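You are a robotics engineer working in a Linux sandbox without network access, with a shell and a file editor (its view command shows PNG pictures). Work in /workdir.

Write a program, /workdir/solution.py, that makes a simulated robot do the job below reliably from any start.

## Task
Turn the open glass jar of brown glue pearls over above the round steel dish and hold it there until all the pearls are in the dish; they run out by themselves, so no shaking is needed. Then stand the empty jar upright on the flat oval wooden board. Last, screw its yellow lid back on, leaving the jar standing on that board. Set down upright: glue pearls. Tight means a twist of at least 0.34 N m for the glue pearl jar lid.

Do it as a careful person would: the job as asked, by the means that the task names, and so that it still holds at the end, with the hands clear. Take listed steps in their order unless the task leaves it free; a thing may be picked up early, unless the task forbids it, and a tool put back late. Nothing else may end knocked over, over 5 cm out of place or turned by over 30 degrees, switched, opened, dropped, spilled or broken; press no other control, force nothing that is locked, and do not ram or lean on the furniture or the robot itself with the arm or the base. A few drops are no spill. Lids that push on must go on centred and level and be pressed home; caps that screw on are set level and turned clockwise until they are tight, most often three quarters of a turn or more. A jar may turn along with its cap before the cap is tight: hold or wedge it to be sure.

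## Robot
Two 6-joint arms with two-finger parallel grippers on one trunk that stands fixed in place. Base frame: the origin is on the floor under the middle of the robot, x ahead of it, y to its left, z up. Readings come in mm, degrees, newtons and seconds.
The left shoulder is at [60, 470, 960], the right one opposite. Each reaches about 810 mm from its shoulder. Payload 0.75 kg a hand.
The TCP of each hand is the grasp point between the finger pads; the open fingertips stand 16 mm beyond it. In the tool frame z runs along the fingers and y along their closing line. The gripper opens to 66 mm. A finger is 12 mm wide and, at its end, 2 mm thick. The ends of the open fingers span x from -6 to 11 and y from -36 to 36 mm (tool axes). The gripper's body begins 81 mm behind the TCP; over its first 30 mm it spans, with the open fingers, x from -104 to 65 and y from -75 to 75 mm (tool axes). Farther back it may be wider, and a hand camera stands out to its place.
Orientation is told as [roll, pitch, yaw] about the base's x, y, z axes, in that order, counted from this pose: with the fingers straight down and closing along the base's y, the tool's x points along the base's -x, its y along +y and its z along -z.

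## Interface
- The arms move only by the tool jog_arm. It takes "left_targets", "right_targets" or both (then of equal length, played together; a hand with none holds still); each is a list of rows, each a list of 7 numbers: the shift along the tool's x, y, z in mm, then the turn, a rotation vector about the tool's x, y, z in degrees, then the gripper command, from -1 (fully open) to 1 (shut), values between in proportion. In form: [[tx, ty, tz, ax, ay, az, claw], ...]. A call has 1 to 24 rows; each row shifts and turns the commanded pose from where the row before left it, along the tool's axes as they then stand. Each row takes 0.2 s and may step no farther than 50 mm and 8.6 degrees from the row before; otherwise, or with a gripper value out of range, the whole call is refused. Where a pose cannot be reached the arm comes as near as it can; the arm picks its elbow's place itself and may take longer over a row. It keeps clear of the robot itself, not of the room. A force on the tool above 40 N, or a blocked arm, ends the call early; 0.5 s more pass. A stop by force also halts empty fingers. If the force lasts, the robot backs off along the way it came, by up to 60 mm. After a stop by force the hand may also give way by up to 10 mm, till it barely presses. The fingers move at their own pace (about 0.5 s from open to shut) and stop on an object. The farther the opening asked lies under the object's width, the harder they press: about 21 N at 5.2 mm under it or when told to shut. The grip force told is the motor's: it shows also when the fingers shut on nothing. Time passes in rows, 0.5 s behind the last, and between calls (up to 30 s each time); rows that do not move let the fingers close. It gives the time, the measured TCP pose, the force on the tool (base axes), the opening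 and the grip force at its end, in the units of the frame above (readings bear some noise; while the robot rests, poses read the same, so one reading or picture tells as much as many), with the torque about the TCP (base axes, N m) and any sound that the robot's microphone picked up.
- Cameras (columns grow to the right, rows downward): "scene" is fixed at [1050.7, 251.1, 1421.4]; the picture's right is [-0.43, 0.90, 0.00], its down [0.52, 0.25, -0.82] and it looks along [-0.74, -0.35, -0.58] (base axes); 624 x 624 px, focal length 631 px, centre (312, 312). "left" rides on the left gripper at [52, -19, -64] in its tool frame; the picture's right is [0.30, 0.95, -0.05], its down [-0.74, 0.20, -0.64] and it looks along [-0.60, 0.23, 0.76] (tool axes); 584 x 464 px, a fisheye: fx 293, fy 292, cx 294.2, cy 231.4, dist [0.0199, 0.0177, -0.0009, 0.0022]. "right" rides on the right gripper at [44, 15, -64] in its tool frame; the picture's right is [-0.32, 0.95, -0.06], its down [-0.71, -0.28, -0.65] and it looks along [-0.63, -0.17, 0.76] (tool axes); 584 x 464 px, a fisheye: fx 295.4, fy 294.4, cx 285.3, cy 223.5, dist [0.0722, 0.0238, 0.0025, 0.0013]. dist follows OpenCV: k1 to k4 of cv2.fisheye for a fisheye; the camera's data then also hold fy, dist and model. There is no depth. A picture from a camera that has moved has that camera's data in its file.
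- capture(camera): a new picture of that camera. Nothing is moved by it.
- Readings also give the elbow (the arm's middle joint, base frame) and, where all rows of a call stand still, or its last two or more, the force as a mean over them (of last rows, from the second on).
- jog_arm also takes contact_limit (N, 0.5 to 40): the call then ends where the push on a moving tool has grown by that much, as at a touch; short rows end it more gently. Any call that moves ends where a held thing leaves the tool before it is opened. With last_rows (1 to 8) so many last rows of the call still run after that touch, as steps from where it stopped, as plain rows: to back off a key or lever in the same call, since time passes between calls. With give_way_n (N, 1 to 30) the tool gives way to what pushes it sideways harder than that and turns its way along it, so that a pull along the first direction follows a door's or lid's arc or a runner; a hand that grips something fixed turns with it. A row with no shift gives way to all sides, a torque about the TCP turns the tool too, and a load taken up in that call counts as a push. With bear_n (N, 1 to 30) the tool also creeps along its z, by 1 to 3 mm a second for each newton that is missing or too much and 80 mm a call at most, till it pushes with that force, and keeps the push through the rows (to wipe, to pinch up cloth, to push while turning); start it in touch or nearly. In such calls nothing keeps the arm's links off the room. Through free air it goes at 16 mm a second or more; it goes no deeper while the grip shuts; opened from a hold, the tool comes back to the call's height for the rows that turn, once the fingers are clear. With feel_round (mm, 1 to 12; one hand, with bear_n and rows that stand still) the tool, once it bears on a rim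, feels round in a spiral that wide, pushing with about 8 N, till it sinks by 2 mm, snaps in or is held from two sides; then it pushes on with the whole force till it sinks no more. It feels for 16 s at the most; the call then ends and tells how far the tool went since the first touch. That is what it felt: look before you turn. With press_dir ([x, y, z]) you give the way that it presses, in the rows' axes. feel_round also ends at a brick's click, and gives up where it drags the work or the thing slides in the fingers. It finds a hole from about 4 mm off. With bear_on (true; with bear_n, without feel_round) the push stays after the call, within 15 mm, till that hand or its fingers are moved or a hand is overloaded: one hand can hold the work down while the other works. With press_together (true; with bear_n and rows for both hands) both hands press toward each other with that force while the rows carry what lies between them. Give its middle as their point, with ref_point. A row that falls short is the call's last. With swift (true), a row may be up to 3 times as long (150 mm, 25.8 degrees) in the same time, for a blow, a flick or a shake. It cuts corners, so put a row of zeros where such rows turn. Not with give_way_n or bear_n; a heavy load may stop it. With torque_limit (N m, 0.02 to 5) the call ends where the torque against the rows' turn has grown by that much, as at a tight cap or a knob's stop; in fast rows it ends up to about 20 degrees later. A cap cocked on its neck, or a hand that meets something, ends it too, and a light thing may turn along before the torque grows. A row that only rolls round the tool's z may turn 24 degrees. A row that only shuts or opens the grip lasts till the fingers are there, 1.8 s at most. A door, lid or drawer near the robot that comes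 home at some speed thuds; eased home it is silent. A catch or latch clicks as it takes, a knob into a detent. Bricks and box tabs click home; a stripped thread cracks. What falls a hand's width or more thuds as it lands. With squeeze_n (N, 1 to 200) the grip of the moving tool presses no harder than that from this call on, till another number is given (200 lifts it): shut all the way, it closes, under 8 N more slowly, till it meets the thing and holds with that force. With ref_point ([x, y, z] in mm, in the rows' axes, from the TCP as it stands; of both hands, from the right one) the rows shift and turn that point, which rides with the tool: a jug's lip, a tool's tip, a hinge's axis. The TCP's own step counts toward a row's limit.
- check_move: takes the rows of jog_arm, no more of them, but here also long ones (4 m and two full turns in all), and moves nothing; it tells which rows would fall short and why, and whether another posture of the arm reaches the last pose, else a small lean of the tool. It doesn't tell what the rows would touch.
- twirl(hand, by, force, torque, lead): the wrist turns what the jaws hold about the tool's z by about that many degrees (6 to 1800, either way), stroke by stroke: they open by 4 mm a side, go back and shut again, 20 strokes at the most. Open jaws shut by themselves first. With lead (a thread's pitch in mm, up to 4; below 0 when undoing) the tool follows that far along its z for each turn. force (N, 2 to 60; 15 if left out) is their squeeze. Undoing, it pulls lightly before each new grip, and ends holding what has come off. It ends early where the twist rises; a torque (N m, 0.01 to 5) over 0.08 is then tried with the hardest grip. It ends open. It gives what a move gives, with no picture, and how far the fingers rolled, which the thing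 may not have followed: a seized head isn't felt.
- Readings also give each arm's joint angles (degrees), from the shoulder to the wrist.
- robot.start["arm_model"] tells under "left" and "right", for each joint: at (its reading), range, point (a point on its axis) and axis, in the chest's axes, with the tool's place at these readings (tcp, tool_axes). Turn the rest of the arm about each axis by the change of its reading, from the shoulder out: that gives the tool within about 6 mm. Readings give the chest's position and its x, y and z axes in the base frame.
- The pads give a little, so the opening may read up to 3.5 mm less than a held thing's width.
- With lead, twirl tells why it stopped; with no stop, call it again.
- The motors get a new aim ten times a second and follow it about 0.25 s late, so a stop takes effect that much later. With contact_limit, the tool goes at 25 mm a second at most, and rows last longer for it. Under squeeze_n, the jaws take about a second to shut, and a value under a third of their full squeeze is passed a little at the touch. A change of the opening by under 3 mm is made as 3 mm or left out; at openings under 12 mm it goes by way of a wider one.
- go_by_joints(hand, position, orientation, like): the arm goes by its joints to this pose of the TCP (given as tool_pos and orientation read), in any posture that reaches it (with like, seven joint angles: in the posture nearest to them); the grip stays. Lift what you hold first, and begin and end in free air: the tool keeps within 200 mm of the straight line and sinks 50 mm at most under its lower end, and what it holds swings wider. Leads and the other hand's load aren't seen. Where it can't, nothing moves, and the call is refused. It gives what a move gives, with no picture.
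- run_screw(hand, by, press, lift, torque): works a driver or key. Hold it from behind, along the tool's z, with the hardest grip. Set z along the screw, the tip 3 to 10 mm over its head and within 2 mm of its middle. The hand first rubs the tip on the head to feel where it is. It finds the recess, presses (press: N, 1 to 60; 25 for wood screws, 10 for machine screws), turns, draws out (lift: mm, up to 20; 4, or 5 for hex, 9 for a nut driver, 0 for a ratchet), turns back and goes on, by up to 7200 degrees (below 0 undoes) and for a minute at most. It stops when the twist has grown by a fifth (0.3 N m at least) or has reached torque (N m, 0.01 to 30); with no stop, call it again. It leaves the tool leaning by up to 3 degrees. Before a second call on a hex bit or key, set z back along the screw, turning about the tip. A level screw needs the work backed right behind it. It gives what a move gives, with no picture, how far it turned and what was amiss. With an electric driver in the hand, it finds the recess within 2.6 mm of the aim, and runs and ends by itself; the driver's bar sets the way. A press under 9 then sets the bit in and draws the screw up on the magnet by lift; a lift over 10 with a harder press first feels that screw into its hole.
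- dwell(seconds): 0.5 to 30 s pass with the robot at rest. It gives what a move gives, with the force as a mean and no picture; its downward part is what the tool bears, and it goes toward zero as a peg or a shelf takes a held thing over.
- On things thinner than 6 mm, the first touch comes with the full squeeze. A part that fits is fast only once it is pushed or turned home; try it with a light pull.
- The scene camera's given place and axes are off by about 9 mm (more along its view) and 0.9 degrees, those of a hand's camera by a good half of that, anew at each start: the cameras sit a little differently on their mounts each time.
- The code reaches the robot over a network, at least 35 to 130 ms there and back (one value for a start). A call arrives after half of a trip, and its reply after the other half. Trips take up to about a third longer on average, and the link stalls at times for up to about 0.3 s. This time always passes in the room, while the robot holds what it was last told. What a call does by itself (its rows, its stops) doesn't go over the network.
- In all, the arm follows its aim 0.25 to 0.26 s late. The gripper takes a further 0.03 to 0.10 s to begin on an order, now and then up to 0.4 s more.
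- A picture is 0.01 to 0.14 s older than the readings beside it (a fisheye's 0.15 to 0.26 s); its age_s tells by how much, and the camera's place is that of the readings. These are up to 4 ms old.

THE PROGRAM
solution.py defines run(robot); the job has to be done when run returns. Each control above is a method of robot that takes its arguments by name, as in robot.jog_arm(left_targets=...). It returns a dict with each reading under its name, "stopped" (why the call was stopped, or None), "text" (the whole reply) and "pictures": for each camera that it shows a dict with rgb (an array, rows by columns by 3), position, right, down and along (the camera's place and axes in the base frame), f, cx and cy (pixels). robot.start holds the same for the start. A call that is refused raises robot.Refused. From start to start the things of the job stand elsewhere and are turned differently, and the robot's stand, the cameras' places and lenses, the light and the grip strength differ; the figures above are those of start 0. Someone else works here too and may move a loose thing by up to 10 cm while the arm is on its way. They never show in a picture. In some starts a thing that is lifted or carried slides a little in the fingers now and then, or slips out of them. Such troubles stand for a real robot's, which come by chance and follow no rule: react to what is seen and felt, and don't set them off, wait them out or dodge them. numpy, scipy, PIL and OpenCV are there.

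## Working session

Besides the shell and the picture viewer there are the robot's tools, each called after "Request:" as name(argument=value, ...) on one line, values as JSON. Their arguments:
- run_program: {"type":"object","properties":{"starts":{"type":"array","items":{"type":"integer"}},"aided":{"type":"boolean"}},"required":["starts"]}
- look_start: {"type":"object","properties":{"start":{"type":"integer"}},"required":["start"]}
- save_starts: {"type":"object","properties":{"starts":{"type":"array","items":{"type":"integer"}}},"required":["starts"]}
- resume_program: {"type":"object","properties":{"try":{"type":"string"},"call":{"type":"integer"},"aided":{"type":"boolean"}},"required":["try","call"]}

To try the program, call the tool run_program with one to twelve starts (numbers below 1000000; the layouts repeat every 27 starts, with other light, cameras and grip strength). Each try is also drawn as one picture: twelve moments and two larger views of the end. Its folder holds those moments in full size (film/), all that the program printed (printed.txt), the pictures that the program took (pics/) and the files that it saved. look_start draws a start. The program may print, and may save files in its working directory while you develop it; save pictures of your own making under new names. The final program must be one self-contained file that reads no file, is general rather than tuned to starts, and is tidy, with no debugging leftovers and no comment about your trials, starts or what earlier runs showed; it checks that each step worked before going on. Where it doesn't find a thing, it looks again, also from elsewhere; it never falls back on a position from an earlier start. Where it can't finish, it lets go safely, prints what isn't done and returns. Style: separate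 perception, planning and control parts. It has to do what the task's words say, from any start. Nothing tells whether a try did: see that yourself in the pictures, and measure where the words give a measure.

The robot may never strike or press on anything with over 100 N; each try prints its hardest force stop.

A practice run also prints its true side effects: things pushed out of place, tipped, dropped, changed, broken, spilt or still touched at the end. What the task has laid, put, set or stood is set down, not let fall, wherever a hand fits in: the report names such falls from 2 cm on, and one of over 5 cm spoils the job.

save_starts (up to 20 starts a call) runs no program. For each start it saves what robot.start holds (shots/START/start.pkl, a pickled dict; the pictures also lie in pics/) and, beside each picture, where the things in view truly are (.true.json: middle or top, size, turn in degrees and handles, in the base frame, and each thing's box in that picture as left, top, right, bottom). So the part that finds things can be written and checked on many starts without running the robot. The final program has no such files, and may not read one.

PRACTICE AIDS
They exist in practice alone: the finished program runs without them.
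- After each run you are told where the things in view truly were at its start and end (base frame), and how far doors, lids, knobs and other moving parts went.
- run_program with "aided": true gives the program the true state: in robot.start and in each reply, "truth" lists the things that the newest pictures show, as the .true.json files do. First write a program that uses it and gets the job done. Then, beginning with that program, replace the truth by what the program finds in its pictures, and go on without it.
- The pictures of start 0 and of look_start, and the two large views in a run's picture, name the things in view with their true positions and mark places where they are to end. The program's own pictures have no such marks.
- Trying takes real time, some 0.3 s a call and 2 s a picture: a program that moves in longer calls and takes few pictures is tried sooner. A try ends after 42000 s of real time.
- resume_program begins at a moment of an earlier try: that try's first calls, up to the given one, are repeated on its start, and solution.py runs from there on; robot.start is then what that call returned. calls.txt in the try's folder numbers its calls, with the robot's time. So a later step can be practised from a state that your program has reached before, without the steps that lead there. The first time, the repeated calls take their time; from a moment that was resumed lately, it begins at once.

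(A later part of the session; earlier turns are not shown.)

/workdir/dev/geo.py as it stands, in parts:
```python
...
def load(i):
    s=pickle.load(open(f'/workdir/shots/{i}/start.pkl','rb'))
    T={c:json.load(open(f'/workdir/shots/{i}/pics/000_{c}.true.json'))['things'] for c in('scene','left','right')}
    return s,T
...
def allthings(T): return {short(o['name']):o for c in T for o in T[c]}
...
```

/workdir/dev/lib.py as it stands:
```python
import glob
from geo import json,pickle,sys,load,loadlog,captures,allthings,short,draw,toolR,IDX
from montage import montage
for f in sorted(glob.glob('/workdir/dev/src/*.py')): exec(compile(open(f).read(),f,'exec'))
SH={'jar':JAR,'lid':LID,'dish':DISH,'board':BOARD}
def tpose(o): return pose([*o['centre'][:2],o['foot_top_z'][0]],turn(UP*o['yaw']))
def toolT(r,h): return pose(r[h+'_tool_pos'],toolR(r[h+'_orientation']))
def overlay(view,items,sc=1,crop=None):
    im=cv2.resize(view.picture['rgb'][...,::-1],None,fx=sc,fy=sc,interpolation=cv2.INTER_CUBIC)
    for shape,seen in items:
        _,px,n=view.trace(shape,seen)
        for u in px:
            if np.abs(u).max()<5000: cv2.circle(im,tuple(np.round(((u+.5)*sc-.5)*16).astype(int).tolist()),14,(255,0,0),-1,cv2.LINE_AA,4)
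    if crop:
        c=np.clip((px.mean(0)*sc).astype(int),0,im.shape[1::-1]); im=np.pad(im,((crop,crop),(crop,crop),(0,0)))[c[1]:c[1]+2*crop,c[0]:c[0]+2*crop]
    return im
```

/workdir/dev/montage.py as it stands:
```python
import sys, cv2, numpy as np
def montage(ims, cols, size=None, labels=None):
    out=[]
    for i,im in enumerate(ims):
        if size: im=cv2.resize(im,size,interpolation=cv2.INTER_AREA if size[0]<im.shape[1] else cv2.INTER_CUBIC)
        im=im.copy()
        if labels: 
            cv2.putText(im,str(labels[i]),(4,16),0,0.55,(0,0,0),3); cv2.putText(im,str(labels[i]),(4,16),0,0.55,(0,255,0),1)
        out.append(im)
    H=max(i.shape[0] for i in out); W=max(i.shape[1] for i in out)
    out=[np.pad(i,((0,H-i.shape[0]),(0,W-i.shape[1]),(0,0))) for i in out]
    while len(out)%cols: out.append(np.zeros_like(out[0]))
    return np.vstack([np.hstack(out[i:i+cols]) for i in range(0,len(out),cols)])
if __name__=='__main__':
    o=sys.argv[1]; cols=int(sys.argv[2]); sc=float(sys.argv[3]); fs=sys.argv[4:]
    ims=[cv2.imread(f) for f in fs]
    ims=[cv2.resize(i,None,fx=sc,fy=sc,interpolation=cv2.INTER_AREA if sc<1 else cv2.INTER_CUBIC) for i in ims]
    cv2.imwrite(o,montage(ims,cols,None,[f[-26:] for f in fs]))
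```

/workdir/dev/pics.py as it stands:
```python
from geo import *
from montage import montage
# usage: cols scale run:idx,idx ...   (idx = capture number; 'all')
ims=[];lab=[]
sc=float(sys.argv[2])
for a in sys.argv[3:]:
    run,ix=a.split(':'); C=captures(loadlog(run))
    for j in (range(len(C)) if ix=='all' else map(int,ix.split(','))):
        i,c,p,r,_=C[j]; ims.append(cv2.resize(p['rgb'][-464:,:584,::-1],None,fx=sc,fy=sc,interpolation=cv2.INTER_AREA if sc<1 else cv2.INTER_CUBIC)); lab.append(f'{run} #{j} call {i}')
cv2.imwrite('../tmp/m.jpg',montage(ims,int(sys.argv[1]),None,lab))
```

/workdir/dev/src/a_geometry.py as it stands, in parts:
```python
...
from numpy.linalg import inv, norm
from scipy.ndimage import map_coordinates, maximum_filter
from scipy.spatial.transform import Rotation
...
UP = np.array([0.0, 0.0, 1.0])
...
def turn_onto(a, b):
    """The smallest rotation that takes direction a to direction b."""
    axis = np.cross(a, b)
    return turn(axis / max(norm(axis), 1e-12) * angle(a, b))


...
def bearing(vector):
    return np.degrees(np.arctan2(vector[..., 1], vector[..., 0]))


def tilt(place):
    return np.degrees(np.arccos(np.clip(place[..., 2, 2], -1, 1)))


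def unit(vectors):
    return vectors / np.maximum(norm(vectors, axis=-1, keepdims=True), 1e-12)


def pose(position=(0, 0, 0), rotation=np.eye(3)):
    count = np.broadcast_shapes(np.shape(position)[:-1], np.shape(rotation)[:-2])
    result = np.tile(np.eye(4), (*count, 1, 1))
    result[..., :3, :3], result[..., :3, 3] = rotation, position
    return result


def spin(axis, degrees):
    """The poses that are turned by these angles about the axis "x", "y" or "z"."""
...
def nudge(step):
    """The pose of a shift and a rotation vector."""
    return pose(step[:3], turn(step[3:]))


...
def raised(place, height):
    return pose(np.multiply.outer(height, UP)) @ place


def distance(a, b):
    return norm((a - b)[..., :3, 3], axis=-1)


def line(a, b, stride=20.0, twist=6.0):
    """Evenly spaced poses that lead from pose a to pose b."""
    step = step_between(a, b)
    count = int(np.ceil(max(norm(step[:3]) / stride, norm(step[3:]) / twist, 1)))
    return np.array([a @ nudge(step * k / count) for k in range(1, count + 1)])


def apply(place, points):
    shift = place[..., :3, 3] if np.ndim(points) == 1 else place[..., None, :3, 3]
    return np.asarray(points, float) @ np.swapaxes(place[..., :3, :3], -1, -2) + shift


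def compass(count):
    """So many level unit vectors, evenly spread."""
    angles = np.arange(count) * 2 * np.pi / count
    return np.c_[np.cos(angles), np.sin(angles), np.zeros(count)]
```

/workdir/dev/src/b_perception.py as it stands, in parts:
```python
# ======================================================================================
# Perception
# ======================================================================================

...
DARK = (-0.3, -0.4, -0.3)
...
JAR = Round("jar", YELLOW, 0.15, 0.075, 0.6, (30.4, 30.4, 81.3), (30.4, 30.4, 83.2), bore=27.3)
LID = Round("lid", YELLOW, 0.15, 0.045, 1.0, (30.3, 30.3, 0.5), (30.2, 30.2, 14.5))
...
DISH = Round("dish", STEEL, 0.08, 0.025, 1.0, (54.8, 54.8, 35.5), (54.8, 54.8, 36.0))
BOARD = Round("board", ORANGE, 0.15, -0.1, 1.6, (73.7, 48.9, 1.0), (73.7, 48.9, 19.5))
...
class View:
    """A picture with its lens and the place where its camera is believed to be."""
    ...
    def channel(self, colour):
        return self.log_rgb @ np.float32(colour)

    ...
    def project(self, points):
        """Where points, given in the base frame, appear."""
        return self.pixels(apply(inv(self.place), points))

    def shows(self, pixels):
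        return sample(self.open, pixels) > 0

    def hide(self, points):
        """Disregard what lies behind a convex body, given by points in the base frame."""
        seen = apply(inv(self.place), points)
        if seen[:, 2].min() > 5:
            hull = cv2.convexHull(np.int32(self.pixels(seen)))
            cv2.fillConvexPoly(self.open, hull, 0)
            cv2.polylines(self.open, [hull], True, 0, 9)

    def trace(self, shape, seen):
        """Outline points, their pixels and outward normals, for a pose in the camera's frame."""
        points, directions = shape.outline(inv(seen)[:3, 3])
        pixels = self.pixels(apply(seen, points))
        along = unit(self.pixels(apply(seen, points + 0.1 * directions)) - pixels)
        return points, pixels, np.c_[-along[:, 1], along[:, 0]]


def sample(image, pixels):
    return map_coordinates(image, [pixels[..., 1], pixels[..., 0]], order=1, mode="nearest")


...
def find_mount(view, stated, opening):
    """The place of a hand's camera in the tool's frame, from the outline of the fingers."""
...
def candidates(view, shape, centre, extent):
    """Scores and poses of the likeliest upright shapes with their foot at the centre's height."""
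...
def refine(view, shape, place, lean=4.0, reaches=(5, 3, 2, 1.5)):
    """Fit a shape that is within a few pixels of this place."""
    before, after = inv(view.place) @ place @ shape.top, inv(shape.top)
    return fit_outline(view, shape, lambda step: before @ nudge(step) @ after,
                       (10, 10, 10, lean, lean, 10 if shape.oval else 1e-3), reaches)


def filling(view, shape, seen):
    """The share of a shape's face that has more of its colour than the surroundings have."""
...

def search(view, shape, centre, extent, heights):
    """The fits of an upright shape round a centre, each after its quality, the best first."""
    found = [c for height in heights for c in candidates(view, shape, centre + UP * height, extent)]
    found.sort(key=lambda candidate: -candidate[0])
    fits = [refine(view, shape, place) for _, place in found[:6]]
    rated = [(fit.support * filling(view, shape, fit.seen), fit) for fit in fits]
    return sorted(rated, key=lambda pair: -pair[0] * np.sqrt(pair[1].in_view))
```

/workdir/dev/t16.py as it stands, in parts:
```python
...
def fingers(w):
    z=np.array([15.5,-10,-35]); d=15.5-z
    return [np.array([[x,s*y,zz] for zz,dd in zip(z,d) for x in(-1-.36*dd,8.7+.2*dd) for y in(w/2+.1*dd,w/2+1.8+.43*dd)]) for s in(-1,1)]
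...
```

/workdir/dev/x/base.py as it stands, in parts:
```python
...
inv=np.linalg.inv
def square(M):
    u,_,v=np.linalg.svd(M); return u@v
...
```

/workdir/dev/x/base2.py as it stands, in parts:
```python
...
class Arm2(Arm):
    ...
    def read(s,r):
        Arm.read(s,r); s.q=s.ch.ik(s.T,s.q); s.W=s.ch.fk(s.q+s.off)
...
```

```bash
cd /workdir/dev && git mv 2>/dev/null; mv src/b_perception.py src/c_pictures.py
cat >> src/a_geometry.py <<'E'

def facing(yaw, pitch, roll=0.0):
    """A tool that heads along yaw and dips by pitch; without roll its camera is underneath."""
    return spin("z", yaw) @ spin("y", 90 + np.asarray(pitch)) @ spin("z", roll)


def combinations(*choices):
    """For each list of choices, its value in each combination of them all."""
    return [grid.ravel() for grid in np.meshgrid(*choices, indexing="ij")]


E
cat > src/b_robot.py <<'E'
# ======================================================================================
# The robot's build
# ======================================================================================

HANDS = ("left", "right")
FULL_OPENING = 66.0
PLATFORM_FRONT, PLATFORM_TOP = 180.0, 833.0

# Balls (x, y, z, radius) that cover the open hand, in the tool's frame.
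FINGER_BALLS = np.array([(x, side * y, z, radius) for side in (-1, 1) for x, y, z, radius in
                         ((3, 35, 9, 7), (2, 39, -5, 11), (1, 44, -25, 17), (-1, 51, -50, 23))])
BODY_BALLS = np.array([(x, y, -90, 17) for x in (-11, 18) for y in (-62, -31, 0, 31, 62)] + [
    (55, -12, -82, 17), (55, 12, -82, 17), (-92, 0, -108, 26), (-55, 0, -112, 26),
    (0, 0, -125, 36), (0, 0, -160, 36), (0, 0, -200, 40)])
HAND_BALLS = np.vstack([FINGER_BALLS, BODY_BALLS])


def carried(place, balls):
    """Balls that ride with a pose, in the base frame."""
    centres = apply(place, balls[:, :3])
    return np.concatenate([centres, np.broadcast_to(balls[:, 3:], centres[..., :1].shape)], axis=-1)


def finger_corners(opening, side):
    """The corners of the part of a finger that its hand's camera sees, in the tool's frame."""
    return np.array([(x, side * (opening / 2 + y), 15.5 - back) for back in (0, 25, 50)
                     for x in (-1 - 0.36 * back, 8.7 + 0.2 * back)
                     for y in (0.1 * back, 1.8 + 0.43 * back)])


class Chain:
    """The kinematics of an arm with its elbow up and its wrist bent forward."""
    UPPER_ARM, CRANK, FOREARM, HAND = 305.9, 11.3, 300.0, 200.0
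    LOWEST = np.array([-170, -100, 36, -172, 12, -172])
    HIGHEST = np.array([170, 68, 174, 172, 124, 172])

    def __init__(self, hand):
        self.side = 1 if hand == "left" else -1
        self.shoulder = np.array([60.0, 470.0 * self.side, 960.0])

    def heading(self, place, inward=0.0):
        """The bearing from the shoulder to a place, turned toward the other arm."""
        return bearing(place[..., :3, 3] - self.shoulder) - self.side * inward

    def links(self, joints):
        """The poses of the elbow, the wrist and the tool."""
        q = np.moveaxis(joints, -1, 0)
        elbow = (pose(self.shoulder) @ spin("z", q[0]) @ spin("y", q[1] + self.CRANK)
                 @ pose(UP * self.UPPER_ARM))
        wrist = elbow @ spin("y", q[2] - self.CRANK) @ pose(UP * self.FOREARM)
        return elbow, wrist, (wrist @ spin("z", q[3]) @ spin("y", q[4]) @ spin("z", q[5])
                              @ pose(UP * self.HAND))

    def tool(self, joints):
        return self.links(joints)[2]

    def joints(self, tool):
        """The joint angles for poses of the tool; out of reach, the elbow comes out straight."""
        wrist = apply(tool, -UP * self.HAND) - self.shoulder
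        upper, fore = self.UPPER_ARM, self.FOREARM
        bend = np.arccos(np.clip((norm(wrist, axis=-1) ** 2 - upper ** 2 - fore ** 2)
                                 / (2 * upper * fore), -1, 1))
        slope = (np.arctan2(norm(wrist[..., :2], axis=-1), wrist[..., 2])
                 - np.arctan2(fore * np.sin(bend), upper + fore * np.cos(bend)))
        slope, bend = np.degrees(slope), np.degrees(bend)
        rest = spin("y", -slope - bend) @ spin("z", -bearing(wrist)) @ tool
        return np.stack([bearing(wrist), slope - self.CRANK, bend + self.CRANK,
                         bearing(rest[..., :2, 2]), tilt(rest),
                         bearing(rest[..., 2, :2] * [-1, 1])], axis=-1)

    def balls(self, joints):
        """Balls that cover the hand and the arm."""
        elbow, wrist, tool = self.links(joints)
        link = np.array([(0, 0, -back, 38) for back in range(0, 300, 50)])
        return np.concatenate([carried(tool, HAND_BALLS), carried(wrist, link),
                               carried(elbow, link)], axis=-2)

    def strain(self, joints):
        """How near a path comes to the joints' limits: 0 if well clear, infinite if beyond."""
        room = np.minimum(joints - self.LOWEST, self.HIGHEST - joints).min(axis=-2)
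        jump = np.abs(np.diff(joints, axis=-2)).max(axis=(-2, -1), initial=0)
        strain = np.sum(np.maximum([10, 8, 20, 10, 15, 10] - room, 0) ** 2, axis=-1) / 10
        return np.where((room.min(axis=-1) < 0) | (jump > 200), np.inf, strain)


E
python3 - <<'E'
p='src/c_pictures.py'; s=open(p).read()
s=s.replace("# Perception\n","# Perception: shapes in pictures\n")
i=s.index('def search(')
s=s[:i]+'''def quality(view, shape, fit):
    return fit.support * filling(view, shape, fit.seen)


def search(view, shape, centre, extent, heights):
    """Fits of an upright shape that stands within this extent of a centre."""
    found = [c for height in heights for c in candidates(view, shape, centre + UP * height, extent)]
    found.sort(key=lambda candidate: -candidate[0])
    return [refine(view, shape, place) for _, place in found[:6]]


def track(view, shape, place, lean=4.0):
    """The fit of a shape that is within about 15 mm of this place."""
    seen = inv(view.place) @ place
    sight = apply(seen @ shape.top, np.zeros(3))
    across, along = np.arange(-15, 15.1, 1.25), np.arange(-15, 15.1, 3)
    shifts = np.transpose(turn_onto(UP, sight) @ combinations(across, across, along))
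    points, _, normals = view.trace(shape, seen)
    pixels = view.pixels(apply(seen, points) + shifts[:, None])
    probe = normals * max(1.5, view.picture["f"] / norm(sight))
    image = view.channel(shape.colour)
    fall = (sample(image, pixels - probe) - sample(image, pixels + probe)) * view.shows(pixels)
    shift = shifts[np.tanh(fall / shape.contrast).sum(axis=1).argmax()]
    return refine(view, shape, view.place @ pose(shift) @ seen, lean)


def pearls_show(view, jar):
    """Whether dark brown specks lie on the bottom of an upright jar with this pose."""
    bottom = np.zeros_like(view.open)
    cv2.fillConvexPoly(bottom, np.int32(view.project(apply(jar, 32 * compass(36) + 6 * UP))), 1)
    bottom &= view.open
    dark = view.channel(DARK)
    specks = np.uint8(dark > np.percentile(dark[bottom > 0], 30) + 0.3) & bottom
    return cv2.erode(specks, np.ones((4, 4))).any()


'''
open(p,'w').write(s)
E
cat > src/d_survey.py <<'E'
# ======================================================================================
# Perception: where the things and the hands truly are
# ======================================================================================

class Trouble(Exception):
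    """A step did not work out."""


class Survey:
    """A Kalman filter over the things' places and the errors of the joints and the fixed camera.

    A joint's error has a lasting part and one that changes with the posture. A thing's place
    is its x, its y and its height over the bench.
    """
    LASTING = (1.0, 1.0, 1.5, 2.5, 2.0, 2.0)
    CHANGING = (0.25, 0.3, 0.4, 0.6, 0.6, 0.6)
    USUAL_BENCH = 800.0

    def __init__(self):
        spreads = {"scene": (6, 6, 10, 0.7, 0.7, 0.7), "bench": (20,)}
        for hand in HANDS:
            spreads[hand], spreads[hand, "changing"] = self.LASTING, self.CHANGING
        for shape in THINGS:
            spreads[shape.name], spreads[shape.name, "scale"] = (0, 0, 0), (0.01,)
        ends = np.cumsum([len(spread) for spread in spreads.values()])
        self.part = dict(zip(spreads, np.split(np.arange(ends[-1]), ends[:-1])))
        self.state = np.zeros(ends[-1])
        self.covariance = np.diag(np.concatenate(list(spreads.values())) ** 2)
        self.yaws = {}
        self.postures = {}

    @property
    def bench(self):
        return self.USUAL_BENCH + self.state[self.part["bench"][0]]

    def knows(self, shape):
        return shape.name in self.yaws

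    def place(self, shape, state=None):
        state = self.state if state is None else state
        foot = state[self.part[shape.name]] + UP * (self.USUAL_BENCH + state[self.part["bench"]])
        return pose(foot) @ spin("z", self.yaws[shape.name])

    def errors(self, camera, state=None):
        """The errors of a hand's joints, or those of the fixed camera's pose."""
        state = self.state if state is None else state
        changing = state[self.part[camera, "changing"]] if camera in HANDS else 0
        return state[self.part[camera]] + changing

    def put(self, shape, place, height, spread):
        """Note that a thing stands about here, at this height over the bench."""
        part = self.part[shape.name]
        self.state[part] = *place[:2, 3], height
        self.covariance[part] = self.covariance[:, part] = 0
        self.covariance[part, part] = np.square([spread, spread, 0.5])
        self.yaws[shape.name] = bearing(place[:3, 0])

    def forget(self, shape):
        self.yaws.pop(shape.name, None)

    def loosen(self, shape, spread):
        level = self.part[shape.name][:2]
        self.covariance[level, level] += spread ** 2

    def note_posture(self, hand, joints):
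        way = norm((joints - self.postures.get(hand, joints)) * [1, 1, 1, 0.5, 0.5, 0.3])
        kept, part = np.exp(-(way + 1) / 120), self.part[hand, "changing"]
        self.state[part] *= kept
        self.covariance[part] *= kept
        self.covariance[:, part] *= kept
        self.covariance[part, part] += (1 - kept ** 2) * np.square(self.CHANGING)
        self.postures[hand] = joints

    def learn(self, view, shape, fit):
        """Take in a sighting, unless no upright thing at that height could have caused it."""
        to_top = inv(fit.seen @ shape.top)

        def misses(state):
            expected = inv(view.place_for(state)) @ self.place(shape, state) @ shape.top
            expected[:3, 3] *= 1 + state[self.part[shape.name, "scale"]]
            miss = to_top @ expected
            return np.r_[miss[:3, 3], np.degrees([-miss[1, 2], miss[0, 2]])]

        sight = np.r_[to_top[:3, 3], 0, 0]
        blur = norm(sight) / view.picture["f"]
        noise = (9 * inv(fit.information + 1e-3 * np.eye(6))[:5, :5]
                 + np.diag([0.3 + blur ** 2 / 2] * 3 + [2.0] * 2)
                 + np.outer(sight, sight) * (0.004 + 0.4 * blur / shape.high[1]) ** 2)
        miss = misses(self.state)
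        slopes = np.transpose([(misses(self.state + 1e-4 * e) - miss) / 1e-4
                               for e in np.eye(len(self.state))])
        for moved in (0.5, 100.0):
            covariance, level = self.covariance.copy(), self.part[shape.name][:2]
            covariance[level, level] += moved ** 2
            weight = inv(slopes @ covariance @ slopes.T + noise)
            if miss @ weight @ miss < 20:
                gain = covariance @ slopes.T @ weight
                self.state = self.state - gain @ miss
                rest = np.eye(len(self.state)) - gain @ slopes
                self.covariance = rest @ covariance @ rest.T + gain @ noise @ gain.T
                self.yaws[shape.name] = bearing((view.place @ fit.seen)[:3, 0])
                return True
        return False


class Eyes:
    """Takes pictures and finds the things in them."""
    WORK_MIDDLE, WORK_EXTENT = (480.0, 0.0), (320, 500)

    def __init__(self, robot, survey, arms):
        self.robot, self.survey, self.arms = robot, survey, arms
        self.mounts = {}

    def look(self, camera):
        """A new view, in which whatever the robot and its loads cover is disregarded."""
        picture = self.robot.capture(camera=camera)["pictures"][camera]
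        view, own = View(picture), self.arms.get(camera)
        stated = view.place
        if own:
            joints, mount = own.joints_read, self.mount(own, view)
            self.survey.note_posture(camera, joints)
            view.place_for = lambda state: own.chain.tool(joints + self.survey.errors(camera, state)) @ mount
        else:
            view.place_for = lambda state: stated @ nudge(self.survey.errors(camera, state))
        view.place = view.place_for(self.survey.state)
        for arm in self.arms.values():
            for side in (-1, 1):
                view.hide(apply(arm.place, finger_corners(arm.opening, side)))
            if arm is not own:
                for ball in arm.chain.balls(arm.joints):
                    if ball[3] > 12:
                        view.hide(ball[:3] + ball[3] * compass(10) @ turn_onto(ball[:3] - view.place[:3, 3], UP))
        return view

    def mount(self, arm, view):
        """The camera's place on a hand: the best fit so far to the empty, open fingers."""
        support = self.mounts.get(arm.hand, (None, -1))[1]
        if support < 0.95 and (support < 0 or not self.survey.yaws):
            found = find_mount(view, inv(arm.chain.tool(arm.joints_read)) @ view.place, arm.opening)
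            if found[1] > support:
                self.mounts[arm.hand] = found
        return self.mounts[arm.hand][0]

    def discover(self, views, shape):
        """Find a thing anywhere on the bench: at a free place that several views agree on."""
        taken = [self.survey.place(other) for other in THINGS if self.survey.knows(other)]
        sightings = []
        for view in views:
            view.place = view.place_for(self.survey.state)
            for fit in search(view, shape, np.r_[self.WORK_MIDDLE, self.survey.bench],
                              self.WORK_EXTENT, (-12, 12)):
                place, merit = view.place @ fit.seen, quality(view, shape, fit)
                if merit > 0.5 and all(distance(place, other) > 70 for other in taken):
                    sightings.append((merit * np.sqrt(fit.in_view), place, view, fit))
        sightings.sort(key=lambda sighting: sighting[0])
        groups = [{s[2]: s for s in sightings if distance(s[1], seed[1]) < 50}.values()
                  for seed in sightings]
        best = max(groups, key=lambda group: sum(s[0] ** 2 for s in group), default=[])
        if len(best) >= 2:
            best = sorted(best, key=lambda sighting: -sighting[0])
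            self.survey.put(shape, best[0][1], 0, 100)
            if sum(self.survey.learn(view, shape, fit) for _, _, view, fit in best) < 2:
                self.survey.forget(shape)

    def sight(self, view, shape):
        """Find a standing thing where it was, else round about; tell whether it was found."""
        view.place = view.place_for(self.survey.state)
        place = self.survey.place(shape)
        fit = track(view, shape, place)
        if quality(view, shape, fit) > 0.7 and self.survey.learn(view, shape, fit):
            return True
        step = 0.035 * abs(view.place[2, 3] - place[2, 3] - shape.high[2])
        fits = search(view, shape, place[:3, 3], (130, 130), step * np.arange(-2, 3))
        fits.sort(key=lambda fit: -quality(view, shape, fit) * fit.in_view)
        return any(fit.in_view > 0.5 and quality(view, shape, fit) > 0.75
                   and self.survey.learn(view, shape, fit) for fit in fits)

    def sight_load(self, view, arm):
        """Find how a thing lies in a hand; tell whether it was found."""
        shape, held = arm.load
        view.place = view.place_for(self.survey.state)
        fit = track(view, shape, arm.place @ held, lean=10)
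        fit = refine(view, shape, view.place @ fit.seen, lean=10)
        found = quality(view, shape, fit) > 0.6
        if found:
            arm.load = shape, inv(arm.place) @ view.place @ fit.seen
        return found


E
cat > src/e_planning.py <<'E'
# ======================================================================================
# Planning
# ======================================================================================

JAR_HEIGHT, JAR_RADIUS, BOARD_HEIGHT = 98.0, 36.0, 22.0
CLUTTER_HEIGHT = 22.0      # what else may lie anywhere on the bench
NECK_HEIGHT = 94.0         # where the jar is gripped; its body is too wide for the fingers
SHOULDER_HEIGHT = 79.0     # the middle of open fingers that rest on the jar's shoulder
LID_SEAT = 89.0            # the height of the lid's foot on the jar
NECK_GRIP = (3, 0, 6)      # where in the tool's frame the neck's axis is held
LID_GRIP = (3, 0, 7)       # and where the middle of the lid's top

LOAD_BALLS = {
    "jar": np.vstack([np.c_[30 * compass(10) + 6 * UP, [6] * 10], [(0, 0, 45, 36)],
                      np.c_[24 * compass(10) + 94 * UP, [4] * 10]]),
    "lid": np.c_[23 * compass(10) + 7.5 * UP, [7.5] * 10]}


def holding(place, height, attitude, grip):
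    """The tool's pose that puts its grip point this high over a place."""
    return pose(place[:3, 3] + np.multiply.outer(height, UP)) @ attitude @ inv(pose(grip))


def backed(tool, back, up=0.0):
    """A side-on tool, drawn back on the level and raised."""
    return pose(UP * up - back * unit(tool[..., :3, 2] * [1, 1, 0])) @ tool


def ball_gap(some, others):
    apart = norm(some[..., :, None, :3] - others[..., None, :, :3], axis=-1)
    return (apart - some[..., :, None, 3] - others[..., None, :, 3]).min(axis=(-2, -1))


def cramp(gap, wanted):
    """The cost of a gap that is narrower than wanted."""
    return np.maximum(wanted - gap, 0) ** 2 / 4


def cheapest(costs, what):
    if not np.min(costs) < 300:
        raise Trouble(f"no way found to {what}")
    return np.argmin(costs)


@dataclass
class Capping:
    """How one hand holds the jar while the other turns the lid from one yaw to another."""
    hold: np.ndarray
    pitch: float
    first_yaw: float
    last_yaw: float


class Planner:
    """Chooses poses and paths that keep within the joints' ranges and clear of the room."""

    def __init__(self, survey, arms):
        self.survey, self.arms = survey, arms

    def room_gap(self, balls, touching=None):
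        """The least gap between balls and the bench, the platform, the dish and the jar."""
        x, y, z, radius = np.moveaxis(balls, -1, 0)
        blocks = [(x - PLATFORM_FRONT, z - PLATFORM_TOP)]
        for shape, width, height in ((DISH, DISH.high[0], DISH.high[2]), (JAR, JAR_RADIUS, 104)):
            if self.survey.knows(shape) and shape is not touching:
                foot = self.survey.place(shape)[:3, 3]
                blocks.append((np.hypot(x - foot[0], y - foot[1]) - width, z - foot[2] - height))
        gaps = [np.where((beside > 0) & (above > 0), np.hypot(beside, above), np.maximum(beside, above))
                for beside, above in blocks]
        return np.min(np.min([z - self.survey.bench - CLUTTER_HEIGHT, *gaps], axis=0) - radius, axis=-1)

    def gap(self, arm, joints, touching=None, loaded=True):
        """The least gap between an arm at these joint angles and all else."""
        balls = arm.chain.balls(joints)
        if arm.load and loaded:
            shape, held = arm.load
            balls = np.concatenate([balls, carried(arm.chain.tool(joints) @ held, LOAD_BALLS[shape.name])], axis=-2)
        other = next(other for other in self.arms.values() if other is not arm)
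        return np.minimum(self.room_gap(balls, touching), ball_gap(balls, other.chain.balls(other.joints)))

    def route(self, arm, goal):
        """Joint angles that lead to a pose of the tool, rising on the way if need be."""
        routes, costs = [], []
        ends = arm.chain.joints(np.array([arm.place, goal]))
        wanted = np.minimum(self.gap(arm, ends) - 1, 30)
        for rise, fall in itertools.product((0, 40, 90, 160), repeat=2):
            up = arm.chain.joints(line(arm.place, raised(arm.place, rise)))
            down = arm.chain.joints(line(goal, raised(goal, fall))[::-1])
            count = 2 + int(np.max(np.abs(down[0] - up[-1]) / [3, 3, 3, 6, 6, 6]))
            joints = np.vstack([up[:-1], np.linspace(up[-1], down[0], count), down[1:], ends[1:]])
            tools = arm.chain.tool(joints)
            least = np.min([np.full(len(tools), 30), wanted[0] + 0.3 * distance(tools, arm.place),
                            wanted[1] + 0.3 * distance(tools, goal)], axis=0)
            lowest, highest = np.minimum(arm.chain.LOWEST, ends.min(axis=0)), np.maximum(arm.chain.HIGHEST, ends.max(axis=0))
            beyond = np.max(np.maximum(lowest - joints, joints - highest)) > 1
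            routes.append(joints)
            costs.append(np.inf if beyond else cramp(self.gap(arm, joints), least).max() + (rise + fall) / 100)
        return routes[cheapest(costs, "move the " + arm.hand + " hand")]

    def lookout(self, arm, index=0):
        """A pose out of the way from which a hand's camera overlooks the bench."""
        x, y, inward = ((330, 260, 25), (400, 150, 10), (300, 380, 0), (280, 150, 50))[index]
        return pose((x, arm.chain.side * y, self.survey.bench + 260)) @ facing(-arm.chain.side * inward, 90)

    def take_jar(self, arm):
        """The pose in which a hand, camera up, grips the jar's neck."""
        jar = self.survey.place(JAR)
        inward, pitch = combinations(np.arange(15, 91, 5), np.arange(20, 39, 3))
        grips = holding(jar, NECK_HEIGHT, facing(arm.chain.heading(jar, inward), pitch, 180), NECK_GRIP)
        joints = arm.chain.joints(np.stack([backed(grips, 70, 90), backed(grips, 45), grips], axis=1))
        costs = (arm.chain.strain(joints) + cramp(self.gap(arm, joints, JAR).min(axis=1), 0)
                 + pitch / 2 + np.abs(inward - 35) / 20)
        return grips[cheapest(costs, "grip the jar")]

    def pour(self, arm, final_tilt):
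        """The tool's poses that turn the held jar over with its mouth low above the dish."""
        dish, held = self.survey.place(DISH), arm.load[1]
        upright = tilt(held) - 90
        rolls = np.arange(0, 181, 4)
        pitches = np.interp(rolls, (0, 90, 130, 180), (upright, 10, 6, 180 - final_tilt - upright))
        inward = np.arange(15, 91, 5)[:, None]
        attitudes = facing(arm.chain.heading(dish, inward), pitches, 180 + arm.chain.side * rolls)
        mouths = dish[:3, 3] - 12 * (attitudes @ held)[..., :3, 2] * [1, 1, 0]
        paths = pose(mouths - apply(attitudes @ held, UP * JAR_HEIGHT)) @ attitudes
        heights = np.arange(70, 200, 3)
        trials = raised(paths[..., None, :, :], heights)
        clear = ((self.room_gap(carried(trials, HAND_BALLS)) > 5)
                 & (self.room_gap(carried(trials @ held, LOAD_BALLS["jar"])) > 14))
        needed = maximum_filter(heights[clear.argmax(axis=-1)], (1, 3))
        paths = raised(paths, uniform_filter1d(needed * 1.0, 3))
        joints = arm.chain.joints(paths)
        costs = (arm.chain.strain(joints) + cramp(self.gap(arm, joints).min(axis=1), 4)
                 + needed[:, rolls > 100].mean(axis=1) / 3 + np.abs(inward[:, 0] - 35) / 20)
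        return paths[cheapest(costs, "turn the jar over above the dish")]

    def stand_jar(self, arm, place):
        """The tool's pose that stands the held jar upright at a place."""
        held = arm.load[1]
        level = pose(rotation=turn_onto((facing(0, 0, 180) @ held)[:3, 2], UP)) @ facing(0, 0, 180)
        inward = np.arange(15, 91, 5)
        tools = holding(place, 0, spin("z", arm.chain.heading(place, inward)) @ level, held[:3, 3])
        joints = arm.chain.joints(np.stack([raised(tools, 50), tools, backed(tools, 50, 10)], axis=1))
        costs = (arm.chain.strain(joints) + cramp(self.gap(arm, joints, loaded=False).min(axis=1), 5)
                 + np.abs(inward - 30) / 20)
        return tools[cheapest(costs, "stand the jar down")]

    def spot_on_board(self, capper):
        """The middle of the board, or a little nearer if the lid's hand has far to reach."""
        board = self.survey.place(BOARD)
        toward = (capper.chain.shoulder - board[:3, 3]) * [1, 1, 0]
        local = unit(toward @ board[:3, :3] * [20, 5, 0]) * [20, 5, 0]
        return pose(apply(board, local * np.clip((norm(toward) - 560) / 80, 0, 1) + UP * BOARD_HEIGHT))

    def capping(self, holder, capper, pitches=range(50, 91, 5)):
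        """The two hands' attitudes on the jar.

        The turning fingers stay in front of and behind the jar as the holder sees it, so that
        they never meet the holding fingers.
        """
        jar = self.survey.place(JAR)
        inward, dip, pitch, quarter, stroke = combinations(
            np.arange(10, 76, 5), (3, 8), pitches, (-90, 90), range(4))
        first, last = np.array([(35, -35), (35, -5), (20, -20), (5, -35)])[stroke].T
        heading = holder.chain.heading(jar, inward)
        attitudes = facing(heading, dip)
        holds = holding(jar, SHOULDER_HEIGHT, attitudes, NECK_GRIP)
        yaws = np.linspace(heading + quarter + first, heading + quarter + last, 3, axis=1)
        turns = holding(jar, LID_SEAT + LID.high[2], facing(yaws, pitch[:, None]), LID_GRIP)
        ways_in = np.stack([backed(holds, 60, 15), holds], axis=1)
        ways_round = np.concatenate([raised(turns[:, :1], 25), turns], axis=1)
        apart = ball_gap(carried(turns, HAND_BALLS), carried(holds[:, None], BODY_BALLS)).min(axis=1)
        costs = (holder.chain.strain(holder.chain.joints(ways_in))
                 + capper.chain.strain(capper.chain.joints(ways_round))
                 + cramp(self.room_gap(carried(ways_in, HAND_BALLS), JAR).min(axis=1), 10)
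                 + cramp(apart, 20) + (90 - pitch) / 3 + dip / 3 + (70 - first + last) / 6
                 + np.abs(inward - 30) / 20)
        best = cheapest(costs, "reach the jar with both hands")
        return Capping(attitudes[best], pitch[best], yaws[best, 0], yaws[best, -1])

    def take_lid(self, arm, pitch):
        """The pose in which a hand with this pitch grips the lid."""
        lid = self.survey.place(LID)
        inward = np.arange(-60, 61, 10)
        grips = holding(lid, LID.high[2], facing(arm.chain.heading(lid, inward), pitch), LID_GRIP)
        joints = arm.chain.joints(np.stack([raised(grips, 100), grips], axis=1))
        costs = (arm.chain.strain(joints) + np.abs(inward) / 20
                 + cramp(self.room_gap(carried(grips, HAND_BALLS[HAND_BALLS[:, 2] < -40])), 15))
        return grips[cheapest(costs, "grip the lid")]


E
sed -i 's/from scipy.ndimage import map_coordinates, maximum_filter/from scipy.ndimage import map_coordinates, maximum_filter, uniform_filter1d/' src/a_geometry.py
sed -i 's/^BOARD = Round(.*/&\nTHINGS = (JAR, LID, BOARD, DISH)/' src/c_pictures.py
cat > t21.py <<'E'
from lib import *
import time
class FA:
    def __init__(s,h): s.hand=h; s.chain=Chain(h); s.load=None
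    def at(s,T): s.joints=s.chain.joints(T); s.place=s.chain.tool(s.joints); assert abs(s.place-T).max()<1e-3
for i in range(27):
    s,T=load(i); A=allthings(T); t0=time.time()
    if 'lid' not in A: A['lid']=dict(A['board'],centre=[450,200,0])
    S=Survey(); S.state[S.part['bench']]=A['jar']['foot_top_z'][0]-800
    for n in SH: S.put(SH[n],tpose(A[n]),0,1)
    arms={h:FA(h) for h in HANDS}; P=Planner(S,arms)
    for h,a in arms.items(): a.at(toolT(s,h))
    for a in arms.values(): P.route(a,P.lookout(a)); a.at(P.lookout(a))
    J,L=(arms['right'],arms['left']) if A['dish']['centre'][1]<0 else (arms['left'],arms['right'])
    f=lambda q:np.round(q).astype(int).tolist()
    try:
        G=P.take_jar(J); r=P.route(J,backed(G,70,90)); J.at(G); o=[f'{i} pitch {tilt(G)-90:.0f}',f(J.joints[2:])]; J.load=JAR,inv(G)@S.place(JAR); S.forget(JAR)
        p=P.pour(J,163); q=J.chain.joints(p); o+=['pour',f(q.min(0)[2:]),f(q.max(0)[2:]),f(apply(p@J.load[1],UP*98)[[0,26,32,38,45],2]-S.bench)]
        sp=P.spot_on_board(L); G=P.stand_jar(J,sp); J.at(G); o+=['stand',f(J.joints[2:])]; J.load=None; S.put(JAR,sp,22,1)
        C=P.capping(J,L); o+=['cap',C.pitch,round(C.first_yaw-C.last_yaw),f(J.chain.joints(holding(sp,79,C.hold,NECK_GRIP))[2:]),f(L.chain.joints(holding(sp,103,facing(np.array([C.first_yaw,C.last_yaw]),C.pitch),LID_GRIP))[:,2])]
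        P.take_lid(L,C.pitch)
    except Trouble as e: o+=[e]
    print(*o,f'{time.time()-t0:.1f}')
E
python3 t21.py
```

```text
0 pitch 23 [107, 102, 47, 48] pour [78, 84, 43, -144] [82, 125, 66, 75] [152, 104, 94, 95, 103] stand [59, 78, 31, 89] cap 50 40 [68, 133, 40, -142] [60, 61] 0.5
1 pitch 23 [137, 107, 55, 29] pour [120, 93, 54, -161] [122, 118, 86, 50] [152, 104, 94, 95, 103] stand [74, 89, 37, 73] cap 50 40 [68, 109, 59, -128] [77, 96] 0.4
2 pitch 23 [115, 113, 45, 38] pour [119, 94, 54, -161] [121, 118, 86, 49] [151, 104, 94, 95, 103] stand [105, 106, 41, 49] cap 50 40 [107, 128, 64, -154] [80, 100] 0.3
3 pitch 23 [131, 108, 54, 31] pour [85, 89, 43, -148] [88, 126, 70, 67] [152, 104, 94, 95, 103] stand [59, 81, 31, 86] cap 50 40 [64, 125, 43, -136] [85, 92] 0.3
4 pitch 23 [130, 108, 53, 33] pour [123, 88, 60, -162] [125, 110, 90, 48] [151, 104, 94, 95, 103] stand [104, 105, 41, 50] cap 50 40 [107, 128, 63, -153] [78, 99] 0.4
5 pitch 23 [126, 124, 45, 28] pour [122, 84, 64, -162] [125, 103, 92, 46] [151, 104, 94, 95, 103] stand [89, 99, 38, 60] cap 50 40 [87, 119, 60, -142] [92, 111] 0.4
6 pitch 23 [97, 94, 50, 54] pour [123, 82, 65, -161] [126, 103, 92, 49] [152, 104, 94, 95, 103] stand [66, 83, 37, 81] cap 50 40 [59, 106, 57, -122] [95, 112] 0.4
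7 pitch 23 [97, -90, 55, -53] pour [125, -95, 70, -44] [128, -78, 95, 163] [152, 104, 94, 95, 103] stand [57, -79, 37, -86] cap 50 40 [66, -126, 44, 137] [89, 82] 0.3
8 pitch 23 [113, 104, 48, 43] pour [121, 93, 54, -162] [124, 117, 86, 49] [152, 104, 94, 95, 103] stand [68, 84, 37, 79] cap 50 40 [72, 121, 50, -135] [72, 83] 0.3
9 pitch 23 [118, 104, 49, 42] pour [122, 92, 54, -161] [124, 117, 86, 51] [152, 104, 94, 95, 103] stand [85, 94, 38, 66] cap 50 40 [89, 125, 55, -144] [106, 125] 0.3
10 pitch 23 [109, -104, 47, -44] pour [123, -103, 65, -46] [126, -83, 92, 162] [151, 104, 94, 95, 103] stand [66, -84, 37, -79] cap 50 40 [70, -121, 50, 135] [86, 75] 0.3
11 pitch 23 [145, 105, 58, 27] pour [108, 95, 46, -157] [111, 126, 78, 56] [152, 104, 94, 95, 103] stand [77, 90, 37, 71] cap 50 40 [77, 116, 56, -135] [82, 98] 0.4
12 pitch 23 [113, -104, 48, -43] pour [127, -108, 61, -47] [129, -87, 91, 163] [151, 104, 94, 95, 103] stand [86, -95, 38, -64] cap 50 40 [90, -125, 56, 145] [84, 69] 0.4
13 pitch 23 [132, 107, 53, 33] pour [81, 85, 43, -145] [85, 126, 67, 73] [152, 104, 94, 95, 103] stand [60, 79, 37, 85] cap 50 40 [65, 118, 48, -131] [77, 87] 0.3
14 pitch 23 [107, 103, 47, 45] pour [77, 85, 43, -144] [80, 126, 66, 74] [152, 104, 94, 95, 103] stand [72, 88, 37, 74] cap 50 40 [65, 109, 59, -127] [83, 100] 0.3
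15 pitch 23 [131, 106, 53, 34] pour [100, 93, 45, -153] [103, 127, 75, 61] [152, 104, 94, 95, 103] stand [80, 91, 37, 70] cap 50 40 [80, 117, 57, -136] [86, 103] 0.3
16 pitch 23 [100, 86, 60, 51] pour [124, 78, 70, -162] [127, 95, 95, 45] [152, 104, 94, 95, 103] stand [86, 97, 38, 63] cap 50 40 [89, 126, 57, -145] [98, 115] 0.4
17 pitch 23 [77, 76, 69, 62] pour [121, 94, 54, -162] [123, 118, 87, 48] [152, 104, 94, 95, 103] stand [83, 95, 37, 65] cap 50 40 [86, 125, 55, -144] [97, 73] 0.4
18 pitch 23 [111, 105, 48, 43] pour [113, 98, 47, -160] [115, 126, 81, 51] [152, 104, 94, 95, 103] stand [85, 96, 38, 63] cap 50 40 [84, 118, 59, -140] [91, 109] 0.3
19 pitch 23 [134, 108, 54, 30] pour [103, 95, 45, -155] [105, 127, 76, 57] [151, 104, 94, 95, 103] stand [75, 90, 37, 71] cap 50 40 [69, 109, 60, -129] [81, 99] 0.4
20 pitch 23 [143, 105, 57, 28] pour [115, 97, 47, -159] [117, 126, 81, 53] [152, 104, 94, 95, 103] stand [95, 100, 39, 58] cap 50 40 [98, 127, 59, -148] [78, 95] 0.3
21 pitch 23 [102, -101, 46, -50] pour [107, -126, 46, -57] [110, -95, 78, 156] [152, 104, 94, 95, 103] stand [50, -67, 20, -106] cap 50 40 [57, -138, 31, 144] [76, 79] 0.4
22 pitch 23 [81, 75, 69, 62] pour [127, 92, 55, -163] [129, 116, 88, 49] [152, 104, 94, 95, 103] stand [57, 77, 31, 91] cap 55 40 [58, 115, 46, -126] [83, 61] 0.3
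23 pitch 23 [91, 101, 39, 56] pour [103, 94, 45, -155] [106, 127, 76, 58] [152, 104, 94, 95, 103] stand [61, 80, 37, 85] cap 50 40 [65, 118, 48, -132] [80, 91] 0.5
24 pitch 23 [134, 108, 54, 30] pour [91, 91, 44, -150] [94, 127, 72, 64] [152, 104, 94, 95, 103] stand [75, 90, 37, 71] cap 50 40 [78, 123, 53, -140] [70, 83] 0.4
25 pitch 23 [102, 101, 46, 49] pour [112, 97, 47, -159] [115, 126, 80, 53] [152, 104, 94, 95, 103] stand [67, 84, 37, 79] cap 50 40 [60, 107, 58, -124] [95, 113] 0.4
26 pitch 23 [129, 107, 53, 34] pour [118, 98, 48, -161] [120, 125, 82, 51] [152, 104, 94, 95, 103] stand [94, 100, 39, 58] cap 50 40 [97, 127, 59, -148] [91, 109] 0.4
```

```bash
cd /workdir/dev && python3 - <<'E'
from lib import *
jar=pose()
for dip in(-3,0,3,8):
  for pitch in(90,80,70,60):
    H=holding(jar,SHOULDER_HEIGHT,facing(0,dip),NECK_GRIP); T=holding(jar,103.5,facing(-90+np.array([-35,-20,0,20,35]),pitch),LID_GRIP)
    print(dip,pitch,ball_gap(carried(T,HAND_BALLS),carried(H,BODY_BALLS)),ball_gap(carried(T,HAND_BALLS),carried(H,FINGER_BALLS)))
E
python3 pics.py 4 0.75 017_start1:all
```

```text
-3 90 [29.41 22.09 19.34 21.69 28.66] [ 8.67 14.97 25.41 14.97  8.67]
-3 80 [38.73 27.86 19.5  14.96 15.28] [ 8.89 15.26 25.11 14.72  8.5 ]
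-3 70 [44.06 34.34 21.26 11.56  3.38] [ 9.14 15.58 24.85 14.5   8.38]
-3 60 [44.72 40.35 24.46 12.19 -5.07] [ 9.42 15.69 24.64 14.34  8.31]
0 90 [22.79 14.99 15.55 14.57 22.01] [ 7.59 14.07 24.71 14.07  7.59]
0 80 [35.1  24.19 15.74  7.93  8.27] [ 7.81 14.37 24.41 13.81  7.41]
0 70 [41.74 30.92 17.78  5.43 -3.58] [ 8.07 14.69 24.14 13.59  7.28]
0 60 [ 42.47  37.33  21.44   6.63 -10.81] [ 8.35 14.4  22.57 13.42  7.2 ]
3 90 [16.27  7.91 10.1   7.46 15.46] [ 6.56 13.24 24.06 13.24  6.56]
3 80 [31.14 17.96  8.71  0.95  1.32] [ 6.78 13.54 23.75 12.96  6.37]
3 70 [ 39.49  27.79  11.61  -0.35 -10.4 ] [ 7.04 13.86 23.48 12.73  6.23]
3 60 [ 40.28  33.96  18.12  -0.1  -15.8 ] [ 7.33 13.15 20.24 12.55  6.14]
8 90 [ 5.82 -3.76 -1.18 -4.27  4.93] [ 4.95 11.98 23.11 11.98  4.95]
8 80 [ 21.57   7.39  -3.19 -10.38  -9.91] [ 5.19 12.29 22.8  11.7   4.74]
8 70 [ 34.31  20.56   0.93  -8.7  -21.  ] [ 5.46 12.59 21.4  11.45  4.58]
8 60 [ 36.49  28.38   9.66 -10.78 -20.99] [ 5.75 10.66 16.45 11.25  4.47]
```

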